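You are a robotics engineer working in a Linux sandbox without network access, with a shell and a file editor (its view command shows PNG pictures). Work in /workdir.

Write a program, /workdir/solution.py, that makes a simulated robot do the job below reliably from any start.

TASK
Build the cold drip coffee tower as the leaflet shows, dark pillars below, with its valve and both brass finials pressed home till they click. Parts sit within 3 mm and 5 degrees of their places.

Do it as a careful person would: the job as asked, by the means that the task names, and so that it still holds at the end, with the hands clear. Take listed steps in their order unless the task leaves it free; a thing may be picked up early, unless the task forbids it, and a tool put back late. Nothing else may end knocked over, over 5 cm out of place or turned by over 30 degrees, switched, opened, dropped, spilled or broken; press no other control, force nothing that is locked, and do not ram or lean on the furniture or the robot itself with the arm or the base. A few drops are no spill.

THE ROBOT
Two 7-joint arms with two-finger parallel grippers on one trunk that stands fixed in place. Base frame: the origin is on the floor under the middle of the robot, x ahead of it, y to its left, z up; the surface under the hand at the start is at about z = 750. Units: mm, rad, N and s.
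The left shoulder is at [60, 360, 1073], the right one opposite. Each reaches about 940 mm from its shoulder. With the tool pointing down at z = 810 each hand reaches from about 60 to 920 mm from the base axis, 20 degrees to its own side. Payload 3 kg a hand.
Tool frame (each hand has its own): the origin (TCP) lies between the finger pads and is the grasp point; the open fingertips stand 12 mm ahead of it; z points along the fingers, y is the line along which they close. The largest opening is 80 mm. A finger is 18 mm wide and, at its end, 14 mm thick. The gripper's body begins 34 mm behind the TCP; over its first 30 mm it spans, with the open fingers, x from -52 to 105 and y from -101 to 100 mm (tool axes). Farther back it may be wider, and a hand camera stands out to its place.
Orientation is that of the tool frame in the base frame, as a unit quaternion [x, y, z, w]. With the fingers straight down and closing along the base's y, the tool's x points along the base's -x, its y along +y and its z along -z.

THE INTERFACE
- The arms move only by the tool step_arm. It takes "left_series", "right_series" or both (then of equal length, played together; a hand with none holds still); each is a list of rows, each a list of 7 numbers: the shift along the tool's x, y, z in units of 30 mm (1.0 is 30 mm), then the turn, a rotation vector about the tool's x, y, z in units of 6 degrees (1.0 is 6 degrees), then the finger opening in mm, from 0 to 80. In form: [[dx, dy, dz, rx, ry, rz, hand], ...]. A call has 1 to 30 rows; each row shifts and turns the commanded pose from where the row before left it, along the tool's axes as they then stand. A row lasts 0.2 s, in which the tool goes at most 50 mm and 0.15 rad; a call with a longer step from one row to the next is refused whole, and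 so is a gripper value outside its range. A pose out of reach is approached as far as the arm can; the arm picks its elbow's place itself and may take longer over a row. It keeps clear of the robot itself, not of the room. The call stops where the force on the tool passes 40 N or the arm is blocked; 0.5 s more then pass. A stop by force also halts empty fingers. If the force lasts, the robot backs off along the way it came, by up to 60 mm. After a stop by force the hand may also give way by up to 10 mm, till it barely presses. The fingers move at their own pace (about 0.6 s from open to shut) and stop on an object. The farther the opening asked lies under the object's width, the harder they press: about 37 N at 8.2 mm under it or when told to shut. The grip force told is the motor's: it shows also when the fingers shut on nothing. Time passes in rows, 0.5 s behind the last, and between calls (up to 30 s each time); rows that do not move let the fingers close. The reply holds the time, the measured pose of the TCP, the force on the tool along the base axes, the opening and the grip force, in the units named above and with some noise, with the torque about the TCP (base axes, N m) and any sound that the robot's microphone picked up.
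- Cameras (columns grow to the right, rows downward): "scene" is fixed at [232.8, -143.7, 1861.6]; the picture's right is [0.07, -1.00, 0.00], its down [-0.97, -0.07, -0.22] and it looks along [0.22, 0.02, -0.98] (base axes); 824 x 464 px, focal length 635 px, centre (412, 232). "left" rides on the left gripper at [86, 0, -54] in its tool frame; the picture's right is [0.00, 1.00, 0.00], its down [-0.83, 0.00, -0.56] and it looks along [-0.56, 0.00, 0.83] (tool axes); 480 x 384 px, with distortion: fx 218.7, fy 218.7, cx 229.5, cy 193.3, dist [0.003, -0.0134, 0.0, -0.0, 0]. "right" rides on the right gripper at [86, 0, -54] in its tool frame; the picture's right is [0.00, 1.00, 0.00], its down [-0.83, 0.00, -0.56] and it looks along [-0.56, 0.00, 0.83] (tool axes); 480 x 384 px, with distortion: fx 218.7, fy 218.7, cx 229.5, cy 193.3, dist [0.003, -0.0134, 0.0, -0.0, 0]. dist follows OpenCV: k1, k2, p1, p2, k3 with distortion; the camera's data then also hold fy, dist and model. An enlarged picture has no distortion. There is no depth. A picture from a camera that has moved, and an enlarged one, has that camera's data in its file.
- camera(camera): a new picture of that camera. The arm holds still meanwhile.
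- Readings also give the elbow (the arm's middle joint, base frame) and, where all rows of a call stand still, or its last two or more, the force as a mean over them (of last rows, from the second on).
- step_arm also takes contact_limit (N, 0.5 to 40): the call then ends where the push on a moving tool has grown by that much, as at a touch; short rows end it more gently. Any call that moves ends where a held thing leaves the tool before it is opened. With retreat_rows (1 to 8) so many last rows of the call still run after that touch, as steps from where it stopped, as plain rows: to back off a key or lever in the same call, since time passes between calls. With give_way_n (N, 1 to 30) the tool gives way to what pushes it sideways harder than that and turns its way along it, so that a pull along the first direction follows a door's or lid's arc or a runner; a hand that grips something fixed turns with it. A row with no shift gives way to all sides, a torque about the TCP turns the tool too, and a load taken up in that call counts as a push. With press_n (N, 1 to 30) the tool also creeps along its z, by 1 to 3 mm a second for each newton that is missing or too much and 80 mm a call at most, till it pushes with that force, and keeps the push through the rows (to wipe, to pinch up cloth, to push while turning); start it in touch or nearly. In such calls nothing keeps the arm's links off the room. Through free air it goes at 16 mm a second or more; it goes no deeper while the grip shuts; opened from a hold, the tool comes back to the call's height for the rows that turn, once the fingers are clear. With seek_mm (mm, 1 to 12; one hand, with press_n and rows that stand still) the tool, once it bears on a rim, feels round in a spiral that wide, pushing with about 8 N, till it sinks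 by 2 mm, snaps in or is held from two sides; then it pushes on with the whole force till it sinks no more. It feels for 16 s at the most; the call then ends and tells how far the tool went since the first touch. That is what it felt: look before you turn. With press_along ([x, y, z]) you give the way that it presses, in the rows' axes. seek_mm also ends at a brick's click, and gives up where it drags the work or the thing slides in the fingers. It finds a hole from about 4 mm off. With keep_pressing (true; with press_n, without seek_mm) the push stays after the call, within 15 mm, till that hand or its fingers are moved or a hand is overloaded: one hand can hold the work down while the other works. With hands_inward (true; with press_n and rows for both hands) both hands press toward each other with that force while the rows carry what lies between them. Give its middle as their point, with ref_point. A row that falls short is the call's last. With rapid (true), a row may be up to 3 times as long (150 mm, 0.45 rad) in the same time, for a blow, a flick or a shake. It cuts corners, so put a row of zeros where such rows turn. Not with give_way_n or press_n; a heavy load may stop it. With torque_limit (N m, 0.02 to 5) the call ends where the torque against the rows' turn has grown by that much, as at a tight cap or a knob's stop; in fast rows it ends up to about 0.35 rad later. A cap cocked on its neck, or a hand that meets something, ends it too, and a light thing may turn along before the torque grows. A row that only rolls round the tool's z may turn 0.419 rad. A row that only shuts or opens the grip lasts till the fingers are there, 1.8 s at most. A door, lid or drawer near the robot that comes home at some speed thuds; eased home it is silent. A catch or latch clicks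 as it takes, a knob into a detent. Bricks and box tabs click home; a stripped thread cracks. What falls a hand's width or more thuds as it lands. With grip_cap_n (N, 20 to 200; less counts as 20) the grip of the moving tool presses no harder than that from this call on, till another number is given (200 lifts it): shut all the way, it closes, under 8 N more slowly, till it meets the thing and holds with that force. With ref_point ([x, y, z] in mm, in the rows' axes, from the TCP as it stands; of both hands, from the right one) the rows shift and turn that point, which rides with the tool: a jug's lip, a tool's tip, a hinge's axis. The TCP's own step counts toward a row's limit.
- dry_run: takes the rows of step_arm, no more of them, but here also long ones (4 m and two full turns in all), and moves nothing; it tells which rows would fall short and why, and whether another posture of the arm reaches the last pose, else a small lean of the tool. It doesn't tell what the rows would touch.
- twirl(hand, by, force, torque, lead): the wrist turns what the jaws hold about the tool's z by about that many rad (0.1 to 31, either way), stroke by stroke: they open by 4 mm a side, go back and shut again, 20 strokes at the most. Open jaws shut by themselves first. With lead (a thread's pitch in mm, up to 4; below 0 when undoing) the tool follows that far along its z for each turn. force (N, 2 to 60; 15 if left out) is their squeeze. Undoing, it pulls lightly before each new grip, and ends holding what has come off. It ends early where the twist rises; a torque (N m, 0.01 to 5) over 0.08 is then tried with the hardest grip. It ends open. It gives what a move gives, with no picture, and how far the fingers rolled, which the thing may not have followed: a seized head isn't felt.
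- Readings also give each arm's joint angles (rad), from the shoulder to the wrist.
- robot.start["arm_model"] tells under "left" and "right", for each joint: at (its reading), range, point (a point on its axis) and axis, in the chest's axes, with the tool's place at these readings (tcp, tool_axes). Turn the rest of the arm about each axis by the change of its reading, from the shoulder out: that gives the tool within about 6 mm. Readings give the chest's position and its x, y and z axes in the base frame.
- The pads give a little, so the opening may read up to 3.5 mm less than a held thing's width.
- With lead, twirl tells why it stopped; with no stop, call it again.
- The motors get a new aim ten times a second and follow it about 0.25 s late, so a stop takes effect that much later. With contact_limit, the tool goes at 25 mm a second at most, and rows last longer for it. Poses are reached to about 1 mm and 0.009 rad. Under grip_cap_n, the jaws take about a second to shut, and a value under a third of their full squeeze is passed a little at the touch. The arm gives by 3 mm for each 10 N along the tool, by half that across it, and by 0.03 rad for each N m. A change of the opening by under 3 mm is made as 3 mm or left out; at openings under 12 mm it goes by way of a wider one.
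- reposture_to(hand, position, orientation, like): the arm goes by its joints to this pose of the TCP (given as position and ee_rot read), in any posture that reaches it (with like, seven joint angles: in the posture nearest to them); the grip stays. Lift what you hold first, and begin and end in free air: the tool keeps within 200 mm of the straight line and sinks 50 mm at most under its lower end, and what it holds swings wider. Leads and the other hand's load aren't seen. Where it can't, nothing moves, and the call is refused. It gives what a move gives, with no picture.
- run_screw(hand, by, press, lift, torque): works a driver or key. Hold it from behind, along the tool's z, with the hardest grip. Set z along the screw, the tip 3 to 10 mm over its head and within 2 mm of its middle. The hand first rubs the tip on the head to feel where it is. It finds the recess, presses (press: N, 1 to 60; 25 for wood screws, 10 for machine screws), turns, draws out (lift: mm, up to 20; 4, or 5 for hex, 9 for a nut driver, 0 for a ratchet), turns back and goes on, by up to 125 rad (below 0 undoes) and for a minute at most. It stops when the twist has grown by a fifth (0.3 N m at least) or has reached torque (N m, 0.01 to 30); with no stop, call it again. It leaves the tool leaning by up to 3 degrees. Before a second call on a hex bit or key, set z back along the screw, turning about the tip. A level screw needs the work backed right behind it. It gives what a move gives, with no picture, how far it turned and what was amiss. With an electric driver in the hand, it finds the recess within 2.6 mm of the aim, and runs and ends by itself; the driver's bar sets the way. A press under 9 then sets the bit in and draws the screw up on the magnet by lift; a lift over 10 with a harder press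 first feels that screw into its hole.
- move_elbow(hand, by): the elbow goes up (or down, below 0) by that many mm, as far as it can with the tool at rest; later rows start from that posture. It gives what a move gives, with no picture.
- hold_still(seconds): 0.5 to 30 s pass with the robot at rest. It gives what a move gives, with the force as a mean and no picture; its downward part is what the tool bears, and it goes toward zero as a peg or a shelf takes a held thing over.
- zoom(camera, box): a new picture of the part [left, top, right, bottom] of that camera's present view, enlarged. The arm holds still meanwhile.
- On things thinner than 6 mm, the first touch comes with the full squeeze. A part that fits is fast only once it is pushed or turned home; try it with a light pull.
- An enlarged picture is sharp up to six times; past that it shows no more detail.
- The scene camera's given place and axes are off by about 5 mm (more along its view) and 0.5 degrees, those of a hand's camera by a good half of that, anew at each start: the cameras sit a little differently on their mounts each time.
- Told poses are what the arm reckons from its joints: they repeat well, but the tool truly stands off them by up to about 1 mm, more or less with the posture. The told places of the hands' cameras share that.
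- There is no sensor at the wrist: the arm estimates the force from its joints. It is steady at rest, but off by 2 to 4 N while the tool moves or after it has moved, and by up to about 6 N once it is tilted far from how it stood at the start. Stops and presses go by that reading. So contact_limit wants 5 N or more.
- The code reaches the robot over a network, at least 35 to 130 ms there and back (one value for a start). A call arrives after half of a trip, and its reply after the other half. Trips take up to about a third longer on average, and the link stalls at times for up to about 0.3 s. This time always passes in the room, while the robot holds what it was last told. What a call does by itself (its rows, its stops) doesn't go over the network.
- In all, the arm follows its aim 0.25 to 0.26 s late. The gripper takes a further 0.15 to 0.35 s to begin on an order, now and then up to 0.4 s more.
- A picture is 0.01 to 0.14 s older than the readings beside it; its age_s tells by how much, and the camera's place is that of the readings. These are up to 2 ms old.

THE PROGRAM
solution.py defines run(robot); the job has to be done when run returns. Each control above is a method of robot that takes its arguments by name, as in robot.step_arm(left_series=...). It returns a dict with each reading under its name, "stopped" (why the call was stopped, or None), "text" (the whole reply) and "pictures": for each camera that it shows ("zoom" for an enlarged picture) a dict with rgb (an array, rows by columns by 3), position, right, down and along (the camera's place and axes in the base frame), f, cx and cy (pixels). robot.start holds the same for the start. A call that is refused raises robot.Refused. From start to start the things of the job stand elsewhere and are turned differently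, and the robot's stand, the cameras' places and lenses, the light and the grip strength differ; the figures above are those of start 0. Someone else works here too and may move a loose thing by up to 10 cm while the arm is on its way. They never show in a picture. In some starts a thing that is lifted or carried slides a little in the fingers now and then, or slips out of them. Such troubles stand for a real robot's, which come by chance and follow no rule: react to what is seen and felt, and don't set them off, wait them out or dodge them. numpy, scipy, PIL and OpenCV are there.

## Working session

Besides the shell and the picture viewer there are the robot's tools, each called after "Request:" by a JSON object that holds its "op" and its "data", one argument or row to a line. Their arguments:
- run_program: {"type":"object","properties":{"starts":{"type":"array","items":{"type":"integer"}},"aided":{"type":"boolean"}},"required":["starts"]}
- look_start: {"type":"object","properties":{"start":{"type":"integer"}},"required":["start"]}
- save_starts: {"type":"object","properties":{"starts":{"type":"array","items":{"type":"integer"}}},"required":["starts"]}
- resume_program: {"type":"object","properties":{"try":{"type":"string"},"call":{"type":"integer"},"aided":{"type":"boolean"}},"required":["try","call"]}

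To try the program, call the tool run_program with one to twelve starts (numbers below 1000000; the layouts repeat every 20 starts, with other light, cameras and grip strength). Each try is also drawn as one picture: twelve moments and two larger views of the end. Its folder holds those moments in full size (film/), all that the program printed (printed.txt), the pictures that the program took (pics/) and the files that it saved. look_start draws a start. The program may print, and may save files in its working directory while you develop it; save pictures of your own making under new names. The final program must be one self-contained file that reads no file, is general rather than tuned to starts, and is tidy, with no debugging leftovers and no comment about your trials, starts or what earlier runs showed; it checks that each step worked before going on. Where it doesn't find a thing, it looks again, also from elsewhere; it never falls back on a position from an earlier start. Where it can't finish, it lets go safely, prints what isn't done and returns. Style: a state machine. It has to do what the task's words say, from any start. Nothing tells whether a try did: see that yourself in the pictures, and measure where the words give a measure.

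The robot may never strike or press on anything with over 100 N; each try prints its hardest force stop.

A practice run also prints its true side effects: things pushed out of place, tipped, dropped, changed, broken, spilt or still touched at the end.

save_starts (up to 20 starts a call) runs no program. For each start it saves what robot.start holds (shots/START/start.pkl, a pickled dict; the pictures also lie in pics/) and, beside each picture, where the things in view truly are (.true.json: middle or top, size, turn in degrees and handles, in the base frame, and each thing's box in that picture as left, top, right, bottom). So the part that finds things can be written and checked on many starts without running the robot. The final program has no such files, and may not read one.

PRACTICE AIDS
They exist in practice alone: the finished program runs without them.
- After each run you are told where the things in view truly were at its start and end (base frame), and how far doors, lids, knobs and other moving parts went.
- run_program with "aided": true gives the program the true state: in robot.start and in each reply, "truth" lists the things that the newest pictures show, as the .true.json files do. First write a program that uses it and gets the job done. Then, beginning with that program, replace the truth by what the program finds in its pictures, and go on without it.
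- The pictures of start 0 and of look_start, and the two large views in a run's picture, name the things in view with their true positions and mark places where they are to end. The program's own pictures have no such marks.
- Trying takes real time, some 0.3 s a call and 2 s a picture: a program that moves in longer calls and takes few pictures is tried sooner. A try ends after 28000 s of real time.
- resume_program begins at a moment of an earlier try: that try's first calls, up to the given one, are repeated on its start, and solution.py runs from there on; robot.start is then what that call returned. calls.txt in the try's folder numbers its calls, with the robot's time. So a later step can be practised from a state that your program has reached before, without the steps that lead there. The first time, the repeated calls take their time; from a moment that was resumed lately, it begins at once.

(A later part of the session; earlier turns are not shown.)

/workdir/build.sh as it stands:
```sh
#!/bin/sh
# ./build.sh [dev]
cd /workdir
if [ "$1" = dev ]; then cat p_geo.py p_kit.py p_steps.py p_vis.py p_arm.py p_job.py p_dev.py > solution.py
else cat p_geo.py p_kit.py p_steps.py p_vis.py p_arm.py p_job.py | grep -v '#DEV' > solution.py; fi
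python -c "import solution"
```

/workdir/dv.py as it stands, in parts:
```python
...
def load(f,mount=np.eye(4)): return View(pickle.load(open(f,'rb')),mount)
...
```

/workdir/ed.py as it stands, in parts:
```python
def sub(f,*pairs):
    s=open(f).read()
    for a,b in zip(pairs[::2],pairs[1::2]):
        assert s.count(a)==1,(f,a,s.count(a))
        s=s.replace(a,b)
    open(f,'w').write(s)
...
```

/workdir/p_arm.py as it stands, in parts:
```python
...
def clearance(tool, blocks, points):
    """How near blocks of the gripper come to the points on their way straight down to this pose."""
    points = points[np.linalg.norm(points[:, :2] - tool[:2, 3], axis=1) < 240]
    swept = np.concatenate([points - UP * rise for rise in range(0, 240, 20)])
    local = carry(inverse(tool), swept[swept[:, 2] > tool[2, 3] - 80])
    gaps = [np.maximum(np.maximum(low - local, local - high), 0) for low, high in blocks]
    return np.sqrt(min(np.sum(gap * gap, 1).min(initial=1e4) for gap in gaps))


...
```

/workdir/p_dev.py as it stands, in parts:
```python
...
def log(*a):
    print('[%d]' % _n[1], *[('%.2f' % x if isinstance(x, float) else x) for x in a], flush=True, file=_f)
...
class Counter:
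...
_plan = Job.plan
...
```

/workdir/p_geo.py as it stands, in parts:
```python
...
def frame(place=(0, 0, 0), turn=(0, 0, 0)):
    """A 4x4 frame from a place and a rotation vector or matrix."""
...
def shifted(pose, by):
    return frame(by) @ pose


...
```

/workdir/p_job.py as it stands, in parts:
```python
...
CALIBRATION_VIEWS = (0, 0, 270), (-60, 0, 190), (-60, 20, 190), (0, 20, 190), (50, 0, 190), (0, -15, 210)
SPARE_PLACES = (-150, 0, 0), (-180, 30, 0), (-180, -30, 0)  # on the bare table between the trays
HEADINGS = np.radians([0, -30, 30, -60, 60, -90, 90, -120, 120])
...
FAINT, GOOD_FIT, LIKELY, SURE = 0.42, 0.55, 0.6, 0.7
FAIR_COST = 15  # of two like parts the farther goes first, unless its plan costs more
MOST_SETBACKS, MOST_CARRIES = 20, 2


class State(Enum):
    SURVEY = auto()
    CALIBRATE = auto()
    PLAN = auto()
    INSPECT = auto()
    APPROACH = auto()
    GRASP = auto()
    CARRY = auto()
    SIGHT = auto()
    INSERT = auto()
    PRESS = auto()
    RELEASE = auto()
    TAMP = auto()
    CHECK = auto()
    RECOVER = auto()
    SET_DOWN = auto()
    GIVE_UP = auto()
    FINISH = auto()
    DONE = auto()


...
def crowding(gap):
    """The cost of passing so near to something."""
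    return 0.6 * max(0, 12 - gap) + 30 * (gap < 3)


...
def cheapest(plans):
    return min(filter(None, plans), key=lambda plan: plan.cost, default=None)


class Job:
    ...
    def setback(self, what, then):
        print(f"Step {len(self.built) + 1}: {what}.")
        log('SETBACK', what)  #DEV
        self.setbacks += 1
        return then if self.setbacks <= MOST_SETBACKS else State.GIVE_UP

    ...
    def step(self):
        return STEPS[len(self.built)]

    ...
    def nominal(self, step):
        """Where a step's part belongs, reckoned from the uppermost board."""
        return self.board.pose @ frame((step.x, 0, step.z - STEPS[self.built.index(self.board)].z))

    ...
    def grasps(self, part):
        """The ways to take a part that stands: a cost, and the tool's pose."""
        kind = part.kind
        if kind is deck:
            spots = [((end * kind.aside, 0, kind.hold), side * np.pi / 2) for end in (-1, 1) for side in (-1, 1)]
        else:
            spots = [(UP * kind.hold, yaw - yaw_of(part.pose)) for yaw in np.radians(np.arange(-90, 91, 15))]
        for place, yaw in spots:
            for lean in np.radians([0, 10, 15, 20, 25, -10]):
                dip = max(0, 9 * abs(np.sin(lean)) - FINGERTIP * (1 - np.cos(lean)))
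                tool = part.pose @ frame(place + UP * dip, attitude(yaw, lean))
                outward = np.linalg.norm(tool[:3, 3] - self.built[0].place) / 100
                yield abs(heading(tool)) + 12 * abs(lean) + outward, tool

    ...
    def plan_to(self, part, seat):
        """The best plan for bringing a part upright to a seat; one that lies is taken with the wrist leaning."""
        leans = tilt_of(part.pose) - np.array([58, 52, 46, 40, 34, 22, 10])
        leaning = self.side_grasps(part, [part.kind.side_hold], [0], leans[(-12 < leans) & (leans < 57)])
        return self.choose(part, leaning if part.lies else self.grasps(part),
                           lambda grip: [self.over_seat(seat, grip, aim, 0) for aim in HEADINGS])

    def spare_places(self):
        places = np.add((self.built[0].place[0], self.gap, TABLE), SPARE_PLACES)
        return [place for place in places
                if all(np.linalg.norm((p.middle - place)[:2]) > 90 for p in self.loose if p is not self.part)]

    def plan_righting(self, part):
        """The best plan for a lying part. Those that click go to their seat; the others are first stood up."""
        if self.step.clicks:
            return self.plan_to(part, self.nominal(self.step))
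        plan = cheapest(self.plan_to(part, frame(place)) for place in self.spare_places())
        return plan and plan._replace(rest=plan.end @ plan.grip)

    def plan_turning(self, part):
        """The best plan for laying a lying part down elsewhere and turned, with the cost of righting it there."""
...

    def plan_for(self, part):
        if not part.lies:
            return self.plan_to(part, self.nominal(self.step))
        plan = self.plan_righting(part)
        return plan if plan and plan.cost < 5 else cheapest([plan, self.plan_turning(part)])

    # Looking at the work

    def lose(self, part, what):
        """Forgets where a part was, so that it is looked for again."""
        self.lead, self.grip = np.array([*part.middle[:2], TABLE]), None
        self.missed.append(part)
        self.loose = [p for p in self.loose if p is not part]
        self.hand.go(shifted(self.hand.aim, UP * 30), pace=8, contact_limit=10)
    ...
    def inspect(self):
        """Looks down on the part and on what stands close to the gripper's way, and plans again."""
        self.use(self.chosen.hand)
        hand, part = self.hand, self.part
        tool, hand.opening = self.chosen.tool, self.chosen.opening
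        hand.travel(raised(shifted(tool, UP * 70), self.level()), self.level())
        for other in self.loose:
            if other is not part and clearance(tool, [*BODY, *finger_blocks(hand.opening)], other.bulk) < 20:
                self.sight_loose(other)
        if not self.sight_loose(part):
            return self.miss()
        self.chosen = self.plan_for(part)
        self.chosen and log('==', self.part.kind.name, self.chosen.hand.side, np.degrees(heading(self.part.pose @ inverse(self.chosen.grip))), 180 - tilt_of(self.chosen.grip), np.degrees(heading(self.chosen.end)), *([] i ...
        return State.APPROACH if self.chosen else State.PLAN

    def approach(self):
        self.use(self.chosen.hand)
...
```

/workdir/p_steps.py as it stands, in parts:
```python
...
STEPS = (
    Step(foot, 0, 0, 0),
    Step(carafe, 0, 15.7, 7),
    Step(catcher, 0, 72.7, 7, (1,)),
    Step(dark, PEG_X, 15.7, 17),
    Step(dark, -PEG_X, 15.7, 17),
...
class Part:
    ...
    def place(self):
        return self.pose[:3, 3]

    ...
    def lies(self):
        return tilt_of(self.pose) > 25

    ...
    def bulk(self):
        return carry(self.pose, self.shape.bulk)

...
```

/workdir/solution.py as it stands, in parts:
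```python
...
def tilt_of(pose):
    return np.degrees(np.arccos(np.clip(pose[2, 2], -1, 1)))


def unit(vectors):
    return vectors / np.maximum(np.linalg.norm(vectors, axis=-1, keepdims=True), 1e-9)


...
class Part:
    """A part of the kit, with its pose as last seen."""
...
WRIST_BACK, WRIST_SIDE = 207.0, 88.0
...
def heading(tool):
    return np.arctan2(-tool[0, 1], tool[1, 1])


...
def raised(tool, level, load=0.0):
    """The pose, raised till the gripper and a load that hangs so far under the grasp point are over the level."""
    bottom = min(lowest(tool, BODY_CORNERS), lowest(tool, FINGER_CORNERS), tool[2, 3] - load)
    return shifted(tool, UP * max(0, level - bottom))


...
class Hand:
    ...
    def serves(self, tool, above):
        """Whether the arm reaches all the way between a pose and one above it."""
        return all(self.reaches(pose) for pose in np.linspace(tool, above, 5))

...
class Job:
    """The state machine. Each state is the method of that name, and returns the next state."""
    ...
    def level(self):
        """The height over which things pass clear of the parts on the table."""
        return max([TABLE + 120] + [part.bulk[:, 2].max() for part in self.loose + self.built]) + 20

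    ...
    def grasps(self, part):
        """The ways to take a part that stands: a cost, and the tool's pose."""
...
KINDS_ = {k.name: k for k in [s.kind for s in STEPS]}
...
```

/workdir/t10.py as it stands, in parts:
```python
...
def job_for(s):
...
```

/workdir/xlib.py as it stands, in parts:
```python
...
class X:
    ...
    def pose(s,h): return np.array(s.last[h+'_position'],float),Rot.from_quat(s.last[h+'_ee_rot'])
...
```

View /workdir/v/a.png

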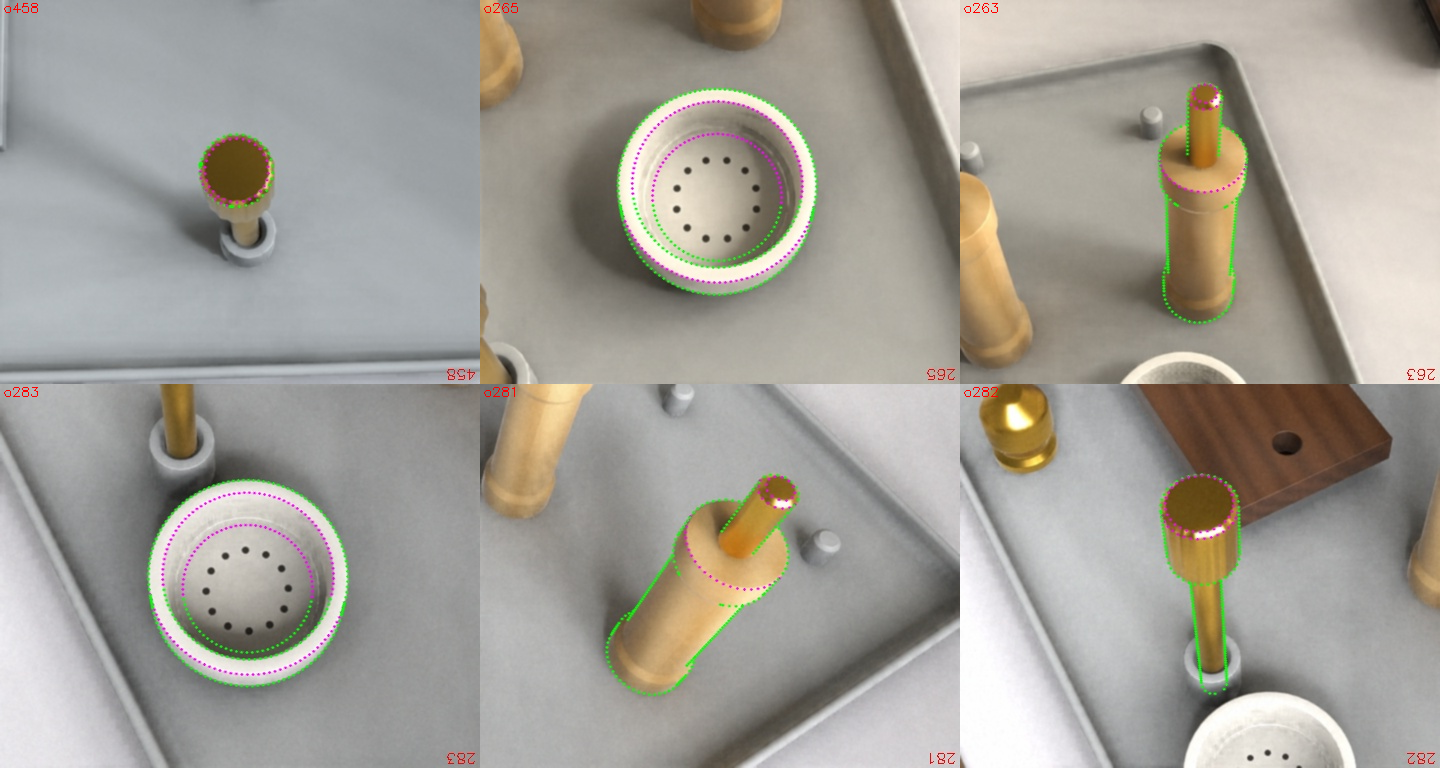

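```bash
cd /workdir && cat t13.py; cat t10.py; cat > t16.py <<'E'
import sys,pickle,numpy as np
from solution import *
import solution as S
class R: pass
d=pickle.load(open('runs/034_start75/st458.pkl','rb'))
r=R(); r.start=d['start']; job=Job(r)
job.loose, job.built = ([Part(S.KINDS_[n], p) for n, p in d[k]] for k in ('loose', 'built'))
v=[p for p in job.loose if p.kind is valve][0]
print(v.pose); job.part=v
h=job.hands[0]
def wr(h,tool):
    flange = tool[:3, 3] - WRIST_BACK * tool[:3, 2]
    toward = h.shoulder - flange
    wrist = flange + WRIST_SIDE * unit(toward - (toward @ tool[:3, 2]) * tool[:3, 2])
    return np.linalg.norm(wrist - h.shoulder)
lv=job.level(); print(lv)
for c,t in job.grasps(v):
    if abs(heading(t))<0.6: 
        print(round(np.degrees(heading(t))), round(180-tilt_of(t)), [round(wr(h,p)) for p in np.linspace(t,raised(t,lv,79),5)], h.serves(t,raised(t,lv,79)), job.hands[1].serves(t,raised(t,lv,79)))
E
python t16.py
```

```text
# offline: plan for a stored state with a modified part
from t10 import *
import time
np.set_printoptions(precision=1,suppress=True)
def job_at(path):
    d=pickle.load(open(path,'rb')); r=R(); r.start=d['start']; r.Refused=Exception; j=Job(r); j.gap=d.get('gap',0)
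    j.loose,j.built=([Part(S.KINDS_[n],p) for n,p in d[k]] for k in ('loose','built')); return j
if __name__=='__main__':
    j=job_at(sys.argv[1])
    for p in j.loose:
        if p.kind is j.step.kind:
            j.part=p; t=time.time(); c=j.plan_for(p); tool=p.pose@inverse(c.grip)
            print(p.place,p.lies,round(c.cost,1),c.hand.side,tool[:3,3],round(np.degrees(heading(tool))),round(180-tilt_of(tool)),None if c.rest is None else round(tilt_of(c.rest)),round(time.time()-t,1))
# offline planner check on all layouts
import json,pickle,sys,numpy as np
from multiprocessing import Pool
import solution as S
from solution import *
K={'foot':foot,'deck':deck,'dark pillar':dark,'pale pillar':pale,'spreader':spreader,'carafe':carafe,'catcher':catcher,'cylinder':cylinder,'filter':sieve,'water tank':tank,'cover':cover,'finial':finial}
class R: pass
def job_for(s):
    r=R(); r.start=pickle.load(open(f'shots/{s}/start.pkl','rb')); r.Refused=Exception
    j=Job(r)
    import glob
    T={}
    for f in glob.glob(f'shots/{s}/pics/000_*.true.json'):
        for t in json.load(open(f))['things']: T[(t['name'],tuple(np.round(t['centre'])))]=t
    for t in T.values():
        ks=[k for n,k in K.items() if n in t['name']]
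        if not ks: continue
        k=ks[0]; p=Part(k,frame((*t['centre'][:2],750+k.rest),UP*np.radians(t['yaw'])))
        (j.built if k is foot else j.loose).append(p)
        if k is spreader: j.loose.append(Part(valve,p.pose@frame((-62,1,0))))
    return j
def one(s):
    j=job_for(s); out=f'{s:2d} n={len(j.loose)} '
    while len(j.built)<len(STEPS):
        st=j.step
        if not any(p.kind is st.kind for p in j.loose): out+=f'[no {st.kind.name}] '; j.built.append(Part(st.kind,j.nominal(st))); continue
        r=S._plan(j)
        if r is not State.INSPECT: out+=f'!!{st.kind.name} '; j.part=[p for p in j.loose if p.kind is st.kind][0]
        else:
            c=j.chosen; tool=j.part.pose@inverse(c.grip); lean=180-tilt_of(c.grip)
            near=np.concatenate([p.bulk for p in j.loose+j.built if p is not j.part]); g=clearance(tool,[*BODY,*finger_blocks(c.opening)],near)
            cross=-c.hand.sign*tool[1,3]
            if lean>1 or g<6 or cross>100 or c.cost>9 or abs(heading(c.end))>.7: out+=f'{st.kind.name.split()[-1][:4]}:{c.hand.side[0]}'+(f' l{lean:.0f}' if lean>1 else '')+(f' g{g:.0f}' if g<6 else '')+(f' x{cross:.0f}' if cross>100 else '')+(f" c{c.cost:.0f}" if c.cost>9 else "")+(f" e{np.degrees(heading(c.end)):.0f}" if abs(heading(c.end))>.7 else "")+", "
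        seat=j.nominal(st); j.loose.remove(j.part); j.part.pose=seat; j.built.append(j.part)
    return out
if __name__=='__main__':
    for o in Pool(4).imap(one,range(20)): print(o)
[[  0.98   0.08  -0.2  330.82]
 [ -0.09   1.    -0.04 327.82]
 [  0.19   0.05   0.98 749.62]
 [  0.     0.     0.     1.  ]]
1015.310600486756
-29 12 [145, 132, 151, 193, 246] False False
-29 8 [169, 166, 188, 228, 278] False False
-29 10 [185, 185, 207, 245, 294] False False
-29 13 [202, 204, 225, 262, 309] False False
-29 18 [220, 223, 244, 279, 324] False False
-29 20 [131, 104, 115, 157, 212] False False
-14 12 [145, 132, 151, 193, 246] False False
-14 5 [171, 168, 190, 230, 280] False False
-14 7 [187, 187, 210, 248, 297] False False
-14 11 [204, 207, 229, 266, 313] False False
-14 15 [223, 226, 248, 283, 329] False False
-14 21 [131, 102, 113, 154, 209] False False
1 12 [145, 132, 151, 193, 246] False False
1 3 [170, 167, 190, 230, 280] False False
1 4 [186, 186, 209, 248, 297] False False
1 9 [203, 206, 228, 266, 313] False False
1 14 [222, 225, 247, 283, 328] False False
1 22 [131, 103, 113, 155, 209] False False
15 12 [145, 132, 151, 193, 246] False False
15 2 [168, 165, 187, 227, 278] False False
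15 3 [182, 182, 205, 244, 293] False False
15 8 [199, 200, 223, 261, 308] False False
15 13 [216, 219, 241, 277, 323] False False
15 22 [132, 106, 117, 158, 212] False False
30 12 [145, 132, 151, 193, 246] False False
30 4 [164, 160, 182, 222, 273] False False
30 6 [176, 175, 198, 237, 287] False False
30 10 [191, 192, 214, 252, 300] False False
30 14 [206, 208, 230, 266, 312] False False
30 21 [133, 110, 123, 163, 217] False False
```

```bash
cd /workdir && for r in runs/02[0-6]_* runs/034_*; do grep -h -A3 'not where it was\|slipped out' $r/log.txt 2>/dev/null | grep 'SETBACK\|found' | sed "s|^|$(basename $r) |" | cut -c1-130; done | head -70
```

```text
020_start3 [147] SETBACK the deck slipped out of the fingers
020_start3 [157]   found deck 0.97 [458.67 294.38 761.  ]
020_start3 [350] SETBACK the finial slipped out of the fingers
021_start22 [161] SETBACK the brew cylinder is not where it was
021_start22 [171]   found brew cylinder 0.81 [ 602.15 -207.61  754.  ]
021_start32 [49] SETBACK the foot is not where it was
021_start32 [91]   found foot 0.85 [708.22 -52.95 750.  ]
021_start32 [114] SETBACK the carafe is not where it was
021_start32 [124]   found carafe 0.78 [ 588.44 -284.46  754.  ]
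021_start35 [382] SETBACK the deck slipped out of the fingers
021_start37 [51] SETBACK the carafe is not where it was
021_start37 [61]   found carafe 0.87 [ 404.44 -147.8   754.  ]
022_start44 [407] SETBACK the valve slipped out of the fingers
022_start44 [439]   found valve 0.78 [319.37 162.15 754.  ]
022_start44 [443] SETBACK the valve is not where it was
022_start44 [474]   found valve 0.79 [319.36 161.92 754.  ]
022_start44 [478] SETBACK the valve is not where it was
022_start44 [509]   found valve 0.78 [319.32 163.01 754.  ]
022_start44 [513] SETBACK the valve is not where it was
022_start44 [544]   found valve 0.80 [319.38 161.83 754.  ]
022_start44 [548] SETBACK the valve is not where it was
022_start44 [579]   found valve 0.80 [319.38 161.9  754.  ]
022_start44 [583] SETBACK the valve is not where it was
022_start44 [614]   found valve 0.78 [319.11 162.35 754.  ]
022_start44 [618] SETBACK the valve is not where it was
022_start48 [84] SETBACK the drip catcher is not where it was
022_start48 [94]   found drip catcher 0.93 [ 414.62 -255.    754.  ]
022_start52 [188] SETBACK the coffee filter is not where it was
022_start52 [198]   found coffee filter 0.81 [ 619.57 -365.47  754.  ]
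022_start55 [171] SETBACK the brew cylinder is not where it was
022_start55 [181]   found brew cylinder 0.78 [ 405.79 -155.52  754.  ]
023_start25 [417] SETBACK the valve is not where it was
023_start25 [491]   found valve 0.77 [464.84 255.6  754.  ]
023_start25 [494] SETBACK the valve is not where it was
023_start25 [568]   found valve 0.73 [464.38 255.71 754.  ]
023_start25 [571] SETBACK the valve is not where it was
023_start25 [645]   found valve 0.73 [464.68 255.72 754.  ]
023_start25 [648] SETBACK the valve is not where it was
023_start25 [722]   found valve 0.77 [464.53 255.97 754.  ]
023_start25 [725] SETBACK the valve is not where it was
023_start25 [799]   found valve 0.74 [464.76 255.76 754.  ]
023_start25 [802] SETBACK the valve is not where it was
023_start25 [876]   found valve 0.74 [464.59 255.94 754.  ]
023_start25 [879] SETBACK the valve is not where it was
023_start25 [953]   found valve 0.73 [464.61 255.83 754.  ]
023_start25 [956] SETBACK the valve is not where it was
023_start25 [1030]   found valve 0.73 [464.2  255.85 754.  ]
023_start25 [1033] SETBACK the valve is not where it was
023_start25 [1107]   found valve 0.75 [464.66 255.83 754.  ]
023_start25 [1110] SETBACK the valve is not where it was
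023_start27 [421] SETBACK the valve is not where it was
023_start27 [495]   found valve 0.74 [426.26 286.96 754.  ]
023_start27 [498] SETBACK the valve is not where it was
023_start27 [572]   found valve 0.72 [425.73 287.25 754.  ]
023_start27 [575] SETBACK the valve is not where it was
023_start27 [649]   found valve 0.74 [425.98 287.38 754.  ]
023_start27 [652] SETBACK the valve is not where it was
023_start27 [726]   found valve 0.72 [424.86 288.21 754.  ]
023_start27 [729] SETBACK the valve is not where it was
023_start27 [803]   found valve 0.72 [426.24 287.08 754.  ]
023_start27 [806] SETBACK the valve is not where it was
023_start27 [880]   found valve 0.75 [426.23 286.88 754.  ]
023_start27 [883] SETBACK the valve is not where it was
023_start27 [957]   found valve 0.73 [425.57 287.14 754.  ]
023_start27 [960] SETBACK the valve is not where it was
023_start27 [1034]   found valve 0.73 [426.07 287.08 754.  ]
023_start27 [1037] SETBACK the valve is not where it was
023_start27 [1111]   found valve 0.75 [426.12 287.12 754.  ]
023_start27 [1114] SETBACK the valve is not where it was
023_start36 [194] SETBACK the brew cylinder is not where it was
```

```bash
cd /workdir && cat ed.py && mkdir -p bak034 && cp p_*.py bak034/ && cat > e1.py <<'E'
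from ed import *
sub('p_arm.py',
'''    """How near blocks of the gripper come to the points on their way straight down to this pose."""''',
'''    """How near blocks of the gripper come to the points on their way straight down to this pose; negative within."""''',
'''    gaps = [np.maximum(np.maximum(low - local, local - high), 0) for low, high in blocks]
    return np.sqrt(min(np.sum(gap * gap, 1).min(initial=1e4) for gap in gaps))''',
'''    gaps = np.concatenate([np.maximum(low - local, local - high) for low, high in blocks])
    return (np.linalg.norm(np.maximum(gaps, 0), axis=1) + np.minimum(gaps.max(1), 0)).min(initial=100)''')
sub('p_job.py',
'''SPARE_PLACES = (-150, 0, 0), (-180, 30, 0), (-180, -30, 0)  # on the bare table between the trays''',
'''SPARE_PLACES = (-150, 0, 0), (-180, 30, 0), (-180, -30, 0), (-140, 65, 0), (-140, -65, 0)  # between the trays''',
'''FAIR_COST = 15  # of two like parts the farther goes first, unless its plan costs more
''',
'''FAIR_COST = 15  # of two like parts the farther goes first, unless its plan costs more
CRAMPED = 30  # the cost of a plan that grazes something
''',
'''    APPROACH = auto()
''','''    MAKE_ROOM = auto()
    APPROACH = auto()
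''',
'''    return 0.6 * max(0, 12 - gap) + 30 * (gap < 3)''',
'''    return 0.6 * max(0, 12 - gap) + (CRAMPED + 3 * (3 - gap) if gap < 3 else 0)''',
'''            for lean in np.radians([0, 10, 15, 20, 25, -10]):''',
'''            for lean in np.radians([0, 10, 15, 20, 25, 30, 35, 40, -10]):''',
'''        return [place for place in places
                if all(np.linalg.norm((p.middle - place)[:2]) > 90 for p in self.loose if p is not self.part)]

''',
'''        taken = np.concatenate([p.bulk for p in self.loose + self.built if p is not self.part])
        return [place for place in places
                if np.linalg.norm((taken - place)[:, :2], axis=1).min() > (70 if self.part.lies else 45)]

    def plan_aside(self, part):
        """The best plan for standing a part on the bare table."""
        plan = cheapest(self.plan_to(part, frame(place)) for place in self.spare_places())
        return plan and plan._replace(rest=plan.end @ plan.grip)

''',
'''        if self.step.clicks:
            return self.plan_to(part, self.nominal(self.step))
        plan = cheapest(self.plan_to(part, frame(place)) for place in self.spare_places())
        return plan and plan._replace(rest=plan.end @ plan.grip)
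''',
'''        return self.plan_to(part, self.nominal(self.step)) if self.step.clicks else self.plan_aside(part)
''',
'''    def plan_for(self, part):
        if not part.lies:
''',
'''    def plan_for(self, part):
        if part.kind is not self.step.kind:
            return self.plan_aside(part)
        if not part.lies:
''',
'''        return plan if plan and plan.cost < 5 else cheapest([plan, self.plan_turning(part)])
''',
'''        return plan if plan and plan.cost < 5 else cheapest([plan, self.plan_turning(part)])

    def cost_without(self, other):
        """What moving the part would cost with this other one out of the way."""
        self.loose.remove(other)
        plan = self.plan_for(self.part)
        self.loose.append(other)
        return plan.cost
''',
'''        return State.APPROACH if self.chosen else State.PLAN

''',
'''        if not self.chosen:
            return self.setback(f"the {part.kind.name} is not to be taken as it rests", State.PLAN)
        return State.MAKE_ROOM if self.chosen.cost > CRAMPED and part.kind is self.step.kind else State.APPROACH

    def make_room(self):
        """Turns to the part that is most in the gripper's way, if setting that one aside helps."""
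        part, options = self.part, [(self.chosen.cost - 5, self.part, self.chosen)]
        near = [other for other in self.loose if np.linalg.norm(other.middle - part.middle) < 140
                and other.kind not in (part.kind, deck, valve)]
        for cost, self.part in [(self.cost_without(other), other) for other in near]:
            plan = cost < options[0][0] and self.plan_aside(self.part)
            if plan and plan.cost < CRAMPED:
                options.append((cost, self.part, plan))
        _, self.part, self.chosen = min(options, key=itemgetter(0))
        log('room', self.part.kind.name, [(round(o[0]), o[1].kind.name) for o in options])  #DEV
        return State.APPROACH if self.part is part else State.INSPECT

''')
E
python e1.py && ./build.sh dev && python t13.py runs/034_start75/st458.pkl && python t13.py runs/034_start60/st270.pkl && python t13.py runs/034_start70/st288.pkl && python t10.py
```

```text
def sub(f,*pairs):
    s=open(f).read()
    for a,b in zip(pairs[::2],pairs[1::2]):
        assert s.count(a)==1,(f,a,s.count(a))
        s=s.replace(a,b)
    open(f,'w').write(s)
def cut(f,a,b,new):
    s=open(f).read(); i=s.index(a); j=s.index(b,i) if b else len(s)
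    open(f,'w').write(s[:i]+new+s[j:])
[330.8 327.8 749.6] False 9.6 left [314.5 324.7 829.8] 1 19 None 0.0
[450.6 183.6 754.3] False 60.0 left [450.6 183.6 776.2] -15 10 None 1.2
[465.6 223.9 752.9] False 63.8 left [465.6 223.9 773.4] 45 0 None 1.0
 0 n=16 
 1 n=16 catc:l x289, filt:r l15, fini:l l15, fini:l l20, cove:r l10, 
 2 n=16 deck:l e-88, deck:l e-88, 
 3 n=16 catc:r l10, filt:r l15, fini:l l20, fini:l l25 c10, valv:r x189, cove:r l15, 
 4 n=16 catc:r l10, filt:r l15, fini:l l20 c9, fini:l l25 c10, valv:r x169, cove:r l10, 
 5 n=16 
 6 n=16 
 7 n=16 
 8 n=16 catc:r l10, filt:r l15, spre:r x202, fini:l l20, fini:l l20, valv:l l10, cove:r l15, 
 9 n=16 
10 n=16 
11 n=16 spre:r x302, fini:l l15, fini:l l10, valv:l l15, cove:r l15, 
12 n=16 pill:r x142, fini:l l10, valv:l l10, 
13 n=16 fini:l l10, fini:l l10, 
14 n=16 
15 n=16 filt:l x226, spre:r x259, fini:l l25 c10, fini:l l15, valv:l l20, cove:r l15, 
16 n=16 fini:l l10, fini:l l10, valv:l l10, 
17 n=16 filt:l x239, spre:r x252, fini:l l20, fini:l l15, valv:l l15, cove:r l20, 
18 n=16 
19 n=16 catc:r l10, filt:r l15, fini:l l15, fini:l l20, cove:r l10, 
```

```bash
cd /workdir && python - <<'E'
from ed import *
sub('p_steps.py','''        return tilt_of(self.pose) > 25''','''        return bool(self.kind.side_hold) and tilt_of(self.pose) > 25''')
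E
./build.sh dev; cat > t17.py <<'E'
# offline: shift each step's part at random, see what the planner makes of it
from t10 import *
import copy,collections,time
from scipy.spatial import cKDTree
def one(s):
    rng=np.random.default_rng(s); j=job_for(s); out=[]
    sides=np.sort([p.place[1] for p in j.loose]); j.gap=sides[np.diff(sides).argmax():][:2].mean()
    while len(j.built)<len(STEPS):
        st=j.step
        if not any(p.kind is st.kind for p in j.loose): j.built.append(Part(st.kind,j.nominal(st))); continue
        S._plan(j); part=j.part; home=part.pose; keep={p:p.pose for p in j.loose}
        if part.kind is not valve:
          for k in range(int(sys.argv[1])):
            tree=cKDTree(np.concatenate([p.bulk[:,:2] for p in j.loose+j.built if p is not part]))
            for _ in range(50):
                a=rng.uniform(0,6.28); r=rng.uniform(28,45) if k%3 else rng.uniform(45,100)
                part.pose=shifted(home,(r*np.cos(a),r*np.sin(a),0))
                if tree.query(part.bulk[:,:2])[0].min()>4: break
            else: continue
            res=''; t=time.time()
            for n in range(4):
                j.part=part; j.chosen=j.plan_for(part)
                if not j.chosen: res+='NOPLAN'; break
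                if j.chosen.cost<=CRAMPED: res+='ok'; break
                c=j.chosen.cost
                j.make_room()
                if j.part is part: res+='graze%d'%(c//10*10); break
                res+=j.part.kind.name.split()[0]+'>'; j.part.pose=j.chosen.rest
            out.append((s,part.kind.name,res,round(r),part.place.round(),time.time()-t))
            for p,q in keep.items(): p.pose=q
        j.part=part
        seat=j.nominal(st); j.loose.remove(part); part.pose=seat; j.built.append(part)
    return out
if __name__=='__main__':
    A=sum(Pool(2).map(one,range(20),1),[])
    C=collections.Counter((a[1],a[2]) for a in A)
    for k,v in sorted(C.items()): print(k,v)
    print(len(A),'max time',max(a[5] for a in A))
    for a in A:
        if 'NOPLAN' in a[2] or 'graze' in a[2]: print(a)
E
time OMP_NUM_THREADS=1 timeout 560 python t17.py 3
```

```text
('brew cylinder', 'ok') 60
('carafe', 'ok') 60
('coffee filter', 'ok') 60
('dark pillar', 'ok') 120
('deck', 'graze60') 1
('deck', 'ok') 118
('deck', 'pale>ok') 1
('drip catcher', 'ok') 60
('drip spreader', 'graze50') 1
('drip spreader', 'ok') 43
('drip spreader', 'pale>ok') 16
('finial', 'ok') 120
('pale pillar', 'ok') 120
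('tank cover', 'ok') 60
('water tank', 'ok') 60
900 max time 11.535796642303467
(15, 'drip spreader', 'graze50', 40, array([290., 291., 754.]), 1.6437487602233887)
(18, 'deck', 'graze60', 75, array([497., 533., 761.]), 0.4010469913482666)
real	1m45.896s
user	3m7.352s
sys	0m17.891s
```

Request:
{"op": "run_program", "data": {
  "starts": [60,75,70]
}}

```text
start 60: the program ran to its end; ended at 929 s after 555 calls; force stops 0; side effects: none; picture: runs/035_start60/film.png
truly, at the start (base frame, mm): drip tower foot middle [611.0, -44.0, 766.0], turned -96.0 degrees; tower deck middle [561.0, 345.0, 766.0], turned -91.0 degrees; tower deck middle [477.0, 346.0, 766.0], turned -91.0 degrees; long dark pillar middle [563.0, 228.0, 812.0], turned -91.0 degrees; long dark pillar middle [562.0, 165.0, 812.0], turned -91.0 degrees; short pale pillar middle [497.0, 230.0, 802.0], turned -91.0 degrees; short pale pillar middle [496.0, 166.0, 802.0], turned -91.0 degrees; white drip spreader middle [422.0, 171.0, 762.0], turned -91.0 degrees; glass carafe middle [539.0, -288.0, 786.0], turned -92.0 degrees; black drip catcher middle [435.0, -284.0, 762.0], turned -92.0 degrees; glass brew cylinder middle [535.0, -388.0, 782.0], turned -92.0 degrees; steel coffee filter middle [431.0, -384.0, 778.0], turned -92.0 degrees; glass water tank middle [531.0, -492.0, 785.0], turned -92.0 degrees; wooden tank cover middle [427.0, -488.0, 765.0], turned -92.0 degrees; brass finial middle [412.0, 397.0, 767.0], turned -91.0 degrees; brass finial middle [411.0, 335.0, 767.0], turned -91.0 degrees
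truly, at the end (base frame, mm): drip tower foot middle [611.0, -44.0, 766.0], turned -96.0 degrees; tower deck middle [611.0, -45.0, 863.0], turned -96.0 degrees; tower deck middle [612.0, -44.0, 945.0], turned -96.0 degrees; long dark pillar middle [605.0, -106.0, 824.0], turned -91.0 degrees; long dark pillar middle [617.0, 17.0, 824.0], turned -58.0 degrees; short pale pillar middle [605.0, -106.0, 916.0], turned -96.0 degrees; short pale pillar middle [617.0, 17.0, 916.0], turned -117.0 degrees; white drip spreader middle [611.0, -45.0, 920.0], turned -134.0 degrees; glass carafe middle [611.0, -45.0, 798.0], turned -78.0 degrees; black drip catcher middle [610.0, -45.0, 831.0], turned -122.0 degrees; glass brew cylinder middle [611.0, -45.0, 882.0], turned -92.0 degrees; steel coffee filter middle [611.0, -45.0, 894.0], turned -89.0 degrees; glass water tank middle [612.0, -44.0, 967.0], turned -96.0 degrees; wooden tank cover middle [612.0, -45.0, 1002.0], turned -95.0 degrees; brass finial middle [605.0, -106.0, 963.0], turned -86.0 degrees; brass finial middle [617.0, 17.0, 963.0], turned -59.0 degrees
Step 2: the carafe is not where it was.
Step 11: a move was stopped (stopped in row 4 (left hand): the held thing left the tool; the commanded pose is now the measured one).
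Step 11: the pale pillar slipped out of the fingers.
Step 11: a move was stopped (stopped in row 4 (left hand): the held thing left the tool; the commanded pose is now the measured one).
Step 11: the pale pillar slipped out of the fingers.
The tower is built.

start 75: the program ran to its end; ended at 756 s after 515 calls; force stops 0; side effects: none; picture: runs/035_start75/film.png
truly, at the start (base frame, mm): drip tower foot middle [500.0, 55.0, 766.0], turned -90.0 degrees; tower deck middle [445.0, 440.0, 766.0], turned -88.0 degrees; tower deck middle [361.0, 437.0, 766.0], turned -88.0 degrees; long dark pillar middle [453.0, 324.0, 812.0], turned -88.0 degrees; long dark pillar middle [455.0, 260.0, 812.0], turned -88.0 degrees; short pale pillar middle [387.0, 322.0, 802.0], turned -88.0 degrees; short pale pillar middle [389.0, 258.0, 802.0], turned -88.0 degrees; white drip spreader middle [314.0, 259.0, 762.0], turned -88.0 degrees; glass carafe middle [435.0, -125.0, 786.0], turned -90.0 degrees; black drip catcher middle [331.0, -126.0, 762.0], turned -90.0 degrees; glass brew cylinder middle [436.0, -225.0, 782.0], turned -90.0 degrees; steel coffee filter middle [332.0, -226.0, 778.0], turned -90.0 degrees; glass water tank middle [436.0, -329.0, 785.0], turned -90.0 degrees; wooden tank cover middle [332.0, -330.0, 765.0], turned -90.0 degrees; brass finial middle [295.0, 423.0, 767.0], turned -88.0 degrees; brass drip valve middle [313.0, 323.0, 797.0], turned -88.0 degrees
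truly, at the end (base frame, mm): drip tower foot middle [500.0, 55.0, 766.0], turned -90.0 degrees; tower deck middle [500.0, 55.0, 863.0], turned -90.0 degrees; tower deck middle [501.0, 56.0, 945.0], turned -90.0 degrees; long dark pillar middle [500.0, -7.0, 824.0], turned -89.0 degrees; long dark pillar middle [500.0, 117.0, 824.0], turned -55.0 degrees; short pale pillar middle [500.0, -7.0, 916.0], turned -88.0 degrees; short pale pillar middle [500.0, 117.0, 916.0], turned -55.0 degrees; white drip spreader middle [501.0, 57.0, 920.0], turned -134.0 degrees; glass carafe middle [500.0, 56.0, 798.0], turned -93.0 degrees; steel coffee filter middle [500.0, 56.0, 894.0], turned -89.0 degrees; glass water tank middle [501.0, 56.0, 967.0], turned -92.0 degrees; wooden tank cover middle [501.0, 56.0, 1002.0], turned -89.0 degrees; brass finial middle [500.0, 117.0, 963.0], turned -133.0 degrees; brass drip valve middle [501.0, 56.0, 982.0], turned -88.0 degrees; paper straw middle [572.0, 631.0, 858.0], turned -84.0 degrees; paper straw middle [585.0, 635.0, 858.0], turned -50.0 degrees
Step 17: the tank cover is not where it was.
The tower is built.

start 70: the program ran to its end; ended at 730 s after 490 calls; force stops 0; side effects: none; picture: runs/035_start70/film.png
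truly, at the start (base frame, mm): drip tower foot middle [658.0, -1.0, 766.0], turned -95.0 degrees; tower deck middle [606.0, 368.0, 766.0], turned -91.0 degrees; tower deck middle [522.0, 369.0, 766.0], turned -91.0 degrees; long dark pillar middle [608.0, 252.0, 812.0], turned -91.0 degrees; long dark pillar middle [607.0, 188.0, 812.0], turned -91.0 degrees; short pale pillar middle [542.0, 253.0, 802.0], turned -91.0 degrees; short pale pillar middle [541.0, 189.0, 802.0], turned -91.0 degrees; white drip spreader middle [467.0, 194.0, 762.0], turned -91.0 degrees; glass carafe middle [575.0, -241.0, 786.0], turned -88.0 degrees; black drip catcher middle [471.0, -246.0, 762.0], turned -88.0 degrees; glass brew cylinder middle [579.0, -341.0, 782.0], turned -88.0 degrees; steel coffee filter middle [475.0, -346.0, 778.0], turned -88.0 degrees; glass water tank middle [583.0, -445.0, 785.0], turned -88.0 degrees; wooden tank cover middle [479.0, -450.0, 765.0], turned -88.0 degrees; brass finial middle [456.0, 420.0, 767.0], turned -91.0 degrees; brass finial middle [455.0, 358.0, 767.0], turned -91.0 degrees
truly, at the end (base frame, mm): drip tower foot middle [658.0, -1.0, 766.0], turned -95.0 degrees; tower deck middle [658.0, -1.0, 863.0], turned -95.0 degrees; tower deck middle [658.0, -1.0, 945.0], turned -95.0 degrees; long dark pillar middle [652.0, -63.0, 824.0], turned -94.0 degrees; long dark pillar middle [663.0, 60.0, 824.0], turned -118.0 degrees; short pale pillar middle [652.0, -63.0, 916.0], turned -89.0 degrees; short pale pillar middle [663.0, 60.0, 916.0], turned -115.0 degrees; white drip spreader middle [658.0, 0.0, 920.0], turned -138.0 degrees; glass carafe middle [658.0, -2.0, 798.0], turned -91.0 degrees; black drip catcher middle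 [658.0, -1.0, 831.0], turned -61.0 degrees; glass brew cylinder middle [659.0, -1.0, 882.0], turned -87.0 degrees; steel coffee filter middle [659.0, 0.0, 894.0], turned -83.0 degrees; glass water tank middle [659.0, -1.0, 967.0], turned -88.0 degrees; wooden tank cover middle [659.0, -1.0, 1002.0], turned -90.0 degrees; brass finial middle [652.0, -63.0, 963.0], turned -88.0 degrees; brass finial middle [663.0, 60.0, 963.0], turned -62.0 degrees
The tower is built.
```

```bash
cd /workdir && python sm.py runs/035_* | cut -c1-200; grep -n -A45 '== pale pillar' runs/035_start60/log.txt | sed -n 16,75p | cut -c1-170; grep -A8 '== valve' runs/035_start75/log.txt | cut -c1-170; cat hook_drop.py
```

```text
runs/035_start60 snaps 3 | worst: hover 0.20(carafe) both 0.79(spreader) low 0.83(carafe) held 0.80(carafe) board 0.84(tank) check 0.79(filter) guide 0.74(spreader)
     carafe [65] SETBACK the carafe is not where it was
     pale [322] TEXT stopped in row 4 (left hand): the held thing left the tool; the commanded pose is now the measured one [[497.5, 230.
     pale [324] SETBACK the pale pillar slipped out of the fingers
     pale [346] TEXT stopped in row 4 (left hand): the held thing left the tool; the commanded pose is now the measured one [[497.4, 230.
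     pale [348] SETBACK the pale pillar slipped out of the fingers
     deck [397] held 0.90 [0.73 1.55 0.04] [0.14 0.18 0.01] 53.40
runs/035_start70 snaps 3 | worst: hover 0.76(filter) both 0.75(finial) low 0.80(spreader) held 0.83(spreader) board 0.79(tank) check 0.79(cylinder) guide 0.73(cover)
runs/035_start75 snaps 3 | worst: hover 0.76(filter) both 0.47(cover) low 0.82(carafe) held 0.79(carafe) board 0.85(cylinder) check 0.77(spreader) guide 0.82(cover)
     deck [331] held 0.97 [-1.71 0.19 -0.24] [ 0.53 0.41 -0.72] 53.40
     deck [340] rim [1.26 0.34] [ 2.07 0.34 24.06] [ 1.2 -2.2 2. ] STOP
     deck [342] rim [0.34 1.26] [-0.87 1.32 19.67] [-1.3 -1.5 0.6] 
     [351] cost 10.24 lean 25 yaw 45/0
     [383] finial left lean 15 yaw 30/-0
     [441] valve left lean 20 yaw 0/0
     [472] cover right lean 15 yaw -0/0
     cover [478] SETBACK the tank cover is not where it was
176:[313] == pale pillar left -0.00 0.00 -0.00
177-[316] hover 0.94 [0.07 0.48 0.37] 0.94 0.29
178-[318] both 0.96 [-0.13  0.07  0.09] 0.95 [-0.14  0.07  0.05] 0.29
179-[320] low 0.99 [0.01 0.55 0.  ] err [-0.    0.45  0.02]
180-[321] width 19.80 22 [-1.3  1.3 -1.6]
181-[322]    TEXT stopped in row 4 (left hand): the held thing left the tool; the commanded pose is now the measured one [[497.5, 230.3, 850.1]]
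182-[322] SETBACK a move was stopped (stopped in row 4 (left hand): the held thing left the tool; the commanded pose is now the measured one)
183-[324] SETBACK the pale pillar slipped out of the fingers
184-[334]   found pale pillar 0.94 [498.06 229.97 754.  ]
185-[334] joints [0.26 0.17] [0.02 0.26]
186-[336]  near valve 0.99 [ 0.2   0.84 -0.19] 0.70 1.05
187-[337] hover 0.90 [-0.49 -0.25  0.29] 0.90 0.26
188:[337] == pale pillar left -0.00 0.00 -0.00
189-[340] hover 0.93 [-0.03  0.7   0.21] 0.93 0.26
190-[342] both 0.95 [-0.11  0.03  0.41] 0.95 [-0.14  0.03  0.54] 0.30
191-[344] low 0.99 [ 0.23  0.13 -0.01] err [-0.37  0.24  0.53]
192-[345] width 19.60 22 [-0.4 -0.9 -1. ]
193-[346]    TEXT stopped in row 4 (left hand): the held thing left the tool; the commanded pose is now the measured one [[497.4, 230.7, 849.8]]
194-[346] SETBACK a move was stopped (stopped in row 4 (left hand): the held thing left the tool; the commanded pose is now the measured one)
195-[348] SETBACK the pale pillar slipped out of the fingers
196-[358]   found pale pillar 0.93 [498.21 230.04 754.  ]
197-[358] joints [0.24 0.18] [0.02 0.26]
198-[360]  near valve 0.99 [-0.3  -0.02 -0.08] 0.99 1.07
199-[361] hover 0.88 [-0.77 -0.34  0.27] 0.88 0.26
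200:[361] == pale pillar left -0.00 0.00 -0.00
201-[364] hover 0.94 [-0.    0.53  0.33] 0.94 0.26
202-[366] both 0.95 [-0.19  0.14  0.43] 0.95 [-0.23  0.14  0.6 ] 0.33
203-[368] low 0.98 [ 0.28 -0.01 -0.17] err [-0.3   0.25 -0.08]
204-[369] width 19.60 22 [-1.4 -0.2 -0.2]
205-[372] held 0.97 [0.52 0.33 0.05] [ 0.7  -0.07  0.  ] 19.60
206-[373] board 0.94 [-0.7   0.7  -0.52] -0.07
207-[374] guide 0.97 [ 0.   -0.17  0.  ] [-0.08 -0.55  0.42]
208-[378]  rim [0. 0.] [-0.07 -0.25  9.34] [-0.9  0.3 -0.9] 
209-[379]  at 3 [-0.57 -0.05  3.24] [-0.8  1.3 -0.8] 
210-[380]  at -3 [-0.13 -0.09  0.03] [-0.6  0.2  3.8] 
211-[384] check 0.94 [-0.85  0.12 -0.16] 0.30
212-[384] joints [0.47 0.32] [0.02 0.26]
213-[386] hover 0.95 [-0.51 -0.43  0.54] 0.95 0.08
214-[386] == deck left -0.56 0.00 -5.54
215-[389] hover 0.98 [0.05 1.06 0.16] 0.98 0.17
216-[391] both 0.94 [-0.07  0.15 -0.02] 0.94 [-0.06  0.15 -0.02] 0.23
217-[393] low 0.98 [0.17 0.06 0.25] err [ 0.08 -0.12  0.11]
218-[394] width 53.40 56.30 [-1.1  0.4  0.3]
219-[397] held 0.90 [0.73 1.55 0.04] [0.14 0.18 0.01] 53.40
220-[398] board 0.95 [ 0.14 -0.56 -0.31] 0.01
221-[399] guide 0.98 [ 0.44 -0.14  0.  ] [0.09 0.38 0.  ]
222-[400] guide 0.94 [0.45 0.13 0.01] [-0.35  0.2   0.01]
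223-[404]  rim [0. 0.] [-0.19  0.15 19.1 ] [-1.5  0.3 -1.6] 
224-[405]  at 3 [-0.79 -0.25  2.8 ] [-0.8  1.  -0.7] 
225-[406]  at -3 [-0.09 -0.75  0.3 ] [-0.4  1.5  5.7] 
226-[410] check 0.95 [-0.24 -0.16 -0.03] 0.30
227-[410] joints [0.45 0.33] [0.02 0.26]
228-[412]  near finial 0.89 [-0.07  0.26 -0.75] 0.89 0.09
229-[413] hover 0.89 [-0.04 -0.73 -0.76] 0.89 0.07
230-[413] == finial left -30.00 0.00 -0.00
231-[416] hover 0.94 [0.58 0.81 0.34] 0.94 0.06
232-[418] both 0.93 [-0.16  0.26  0.59] 0.93 [-0.21  0.24  0.65] 0.26
233-[420] low 0.96 [0.25 0.   0.33] err [ 0.03 -0.3   0.74]
234-[421] width 19.60 21 [-0.9  1.2  0.4]
235-[424] held 0.82 [0.33 0.91 0.41] [ 0.08 -0.43 -0.  ] 19.60
[441] == valve left 0.00 20.00 0.00
[444] hover 0.94 [-0.41  0.25  0.47] 0.94 0.14
[446] both 0.92 [-0.1  -0.07  0.39] 0.92 [-0.08 -0.08  0.59] 0.09
[448] low 0.89 [0.23 0.12 0.12] err [ 0.11 -0.37  0.21]
[449] width 15.00 15.70 [-0.1  0.3  2.2]
[452] held 0.94 [-0.03 -0.15  0.06] [0.6  0.34 0.22] 15.00
[453] board 0.91 [ 0.57 -0.14 -1.76] 0.24
[454] guide 0.96 [0.14 0.2  0.1 ] [0.73 0.7  0.1 ]
[458]  rim [0. 0.] [-0.71 -0.14 10.92] [0.6 0.9 3.6] 
import json
CFG = json.load(open('/workdir/hookcfg.json'))
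_init = Job.__init__
def _seeded(self, robot):
    _init(self, robot)
    if 'random' in CFG:
        g = np.random.default_rng(int(abs(sum(robot.start['left_position'])) * 10))
        CFG['drops'] = {}
        for k in CFG['random']:
            k = g.choice(k)
            low = g.random() < CFG['forced']
            CFG['drops'][str(k)] = [110, g.uniform(-10, 40), g.uniform(-30, 30), -g.uniform(25, 40), g.uniform(-50, 50), 95] if low else [g.uniform(30, 150), g.uniform(-15, 15), g.uniform(-15, 15), g.uniform(-10, 10), 0]
            if low and k in (12, 13): CFG['drops'][str(k)][3] = 42; CFG['drops'][str(k)][5] = 90
        log('HOOK', {k: np.round(v) for k, v in CFG['drops'].items()})
Job.__init__ = _seeded
_carry = Job.carry
def _dropping(self):
    d = CFG['drops'].pop(str(len(self.built)), None)
    if d is None:
        return _carry(self)
    hand = self.hand
    up = shifted(hand.aim, UP * d[0])
    hand.move(up, pace=15)
    to = shifted(up, [d[1], d[2], 0]) @ frame(turn=UP * np.radians(d[4] if len(d) > 4 else 0)) @ frame(turn=(0, np.radians(d[3]), 0))
    hand.move(to, pace=15)
    if len(d) > 5:
        hand.go(shifted(to, -UP * d[5]), pace=8, contact_limit=7)
    log('HOOK drop', self.part.kind.name, hand.pose[:3, 3])
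    hand.grip(min(80, self.part.kind.width + 14))
    hand.send([hand.row()] * 5)
    self.part.pose = hand.pose @ self.grip
    return self.lose(self.part, 'test drop')
Job.carry = _dropping
_plan2 = Job.plan
def _stopping(self):
    if len(self.built) >= CFG['until']:
        return State.DONE
    return _plan2(self)
Job.plan = _stopping
```

```bash
cd /workdir && cat > hook_crowd.py <<'E'
_plan2 = Job.plan
_todo = []
def _crowding(self):
    if len(self.built) >= 11:
        return State.DONE
    if len(self.built) == 0 or len(self.built) == 1:
        g = np.random.default_rng(int(abs(sum(self.robot.start['left_position'])) * 10))
        _todo[:] = [(0, g.uniform(-40, 10), g.uniform(36, 42)), (1, g.uniform(35, 60), g.uniform(40, 48))]
    if len(self.built) == 8 and _todo:
        k, ang, r = _todo.pop(0)
        sp = [p for p in self.loose if p.kind is spreader][0]
        self.part = max([p for p in self.loose if p.kind is pale], key=lambda p: np.linalg.norm(p.place - sp.place) if k else -p.place[1])
        plan = self.plan_to(self.part, frame((sp.place[0] + r * np.cos(np.radians(ang)), sp.place[1] + r * np.sin(np.radians(ang)), 754)))
        self.chosen = plan._replace(rest=plan.end @ plan.grip)
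        log('HOOK crowd', ang, r)
        return State.APPROACH
    return _plan2(self)
Job.plan = _crowding
E
cp hook_crowd.py hook.py && ./build.sh dev
```

```text
(no output)
```

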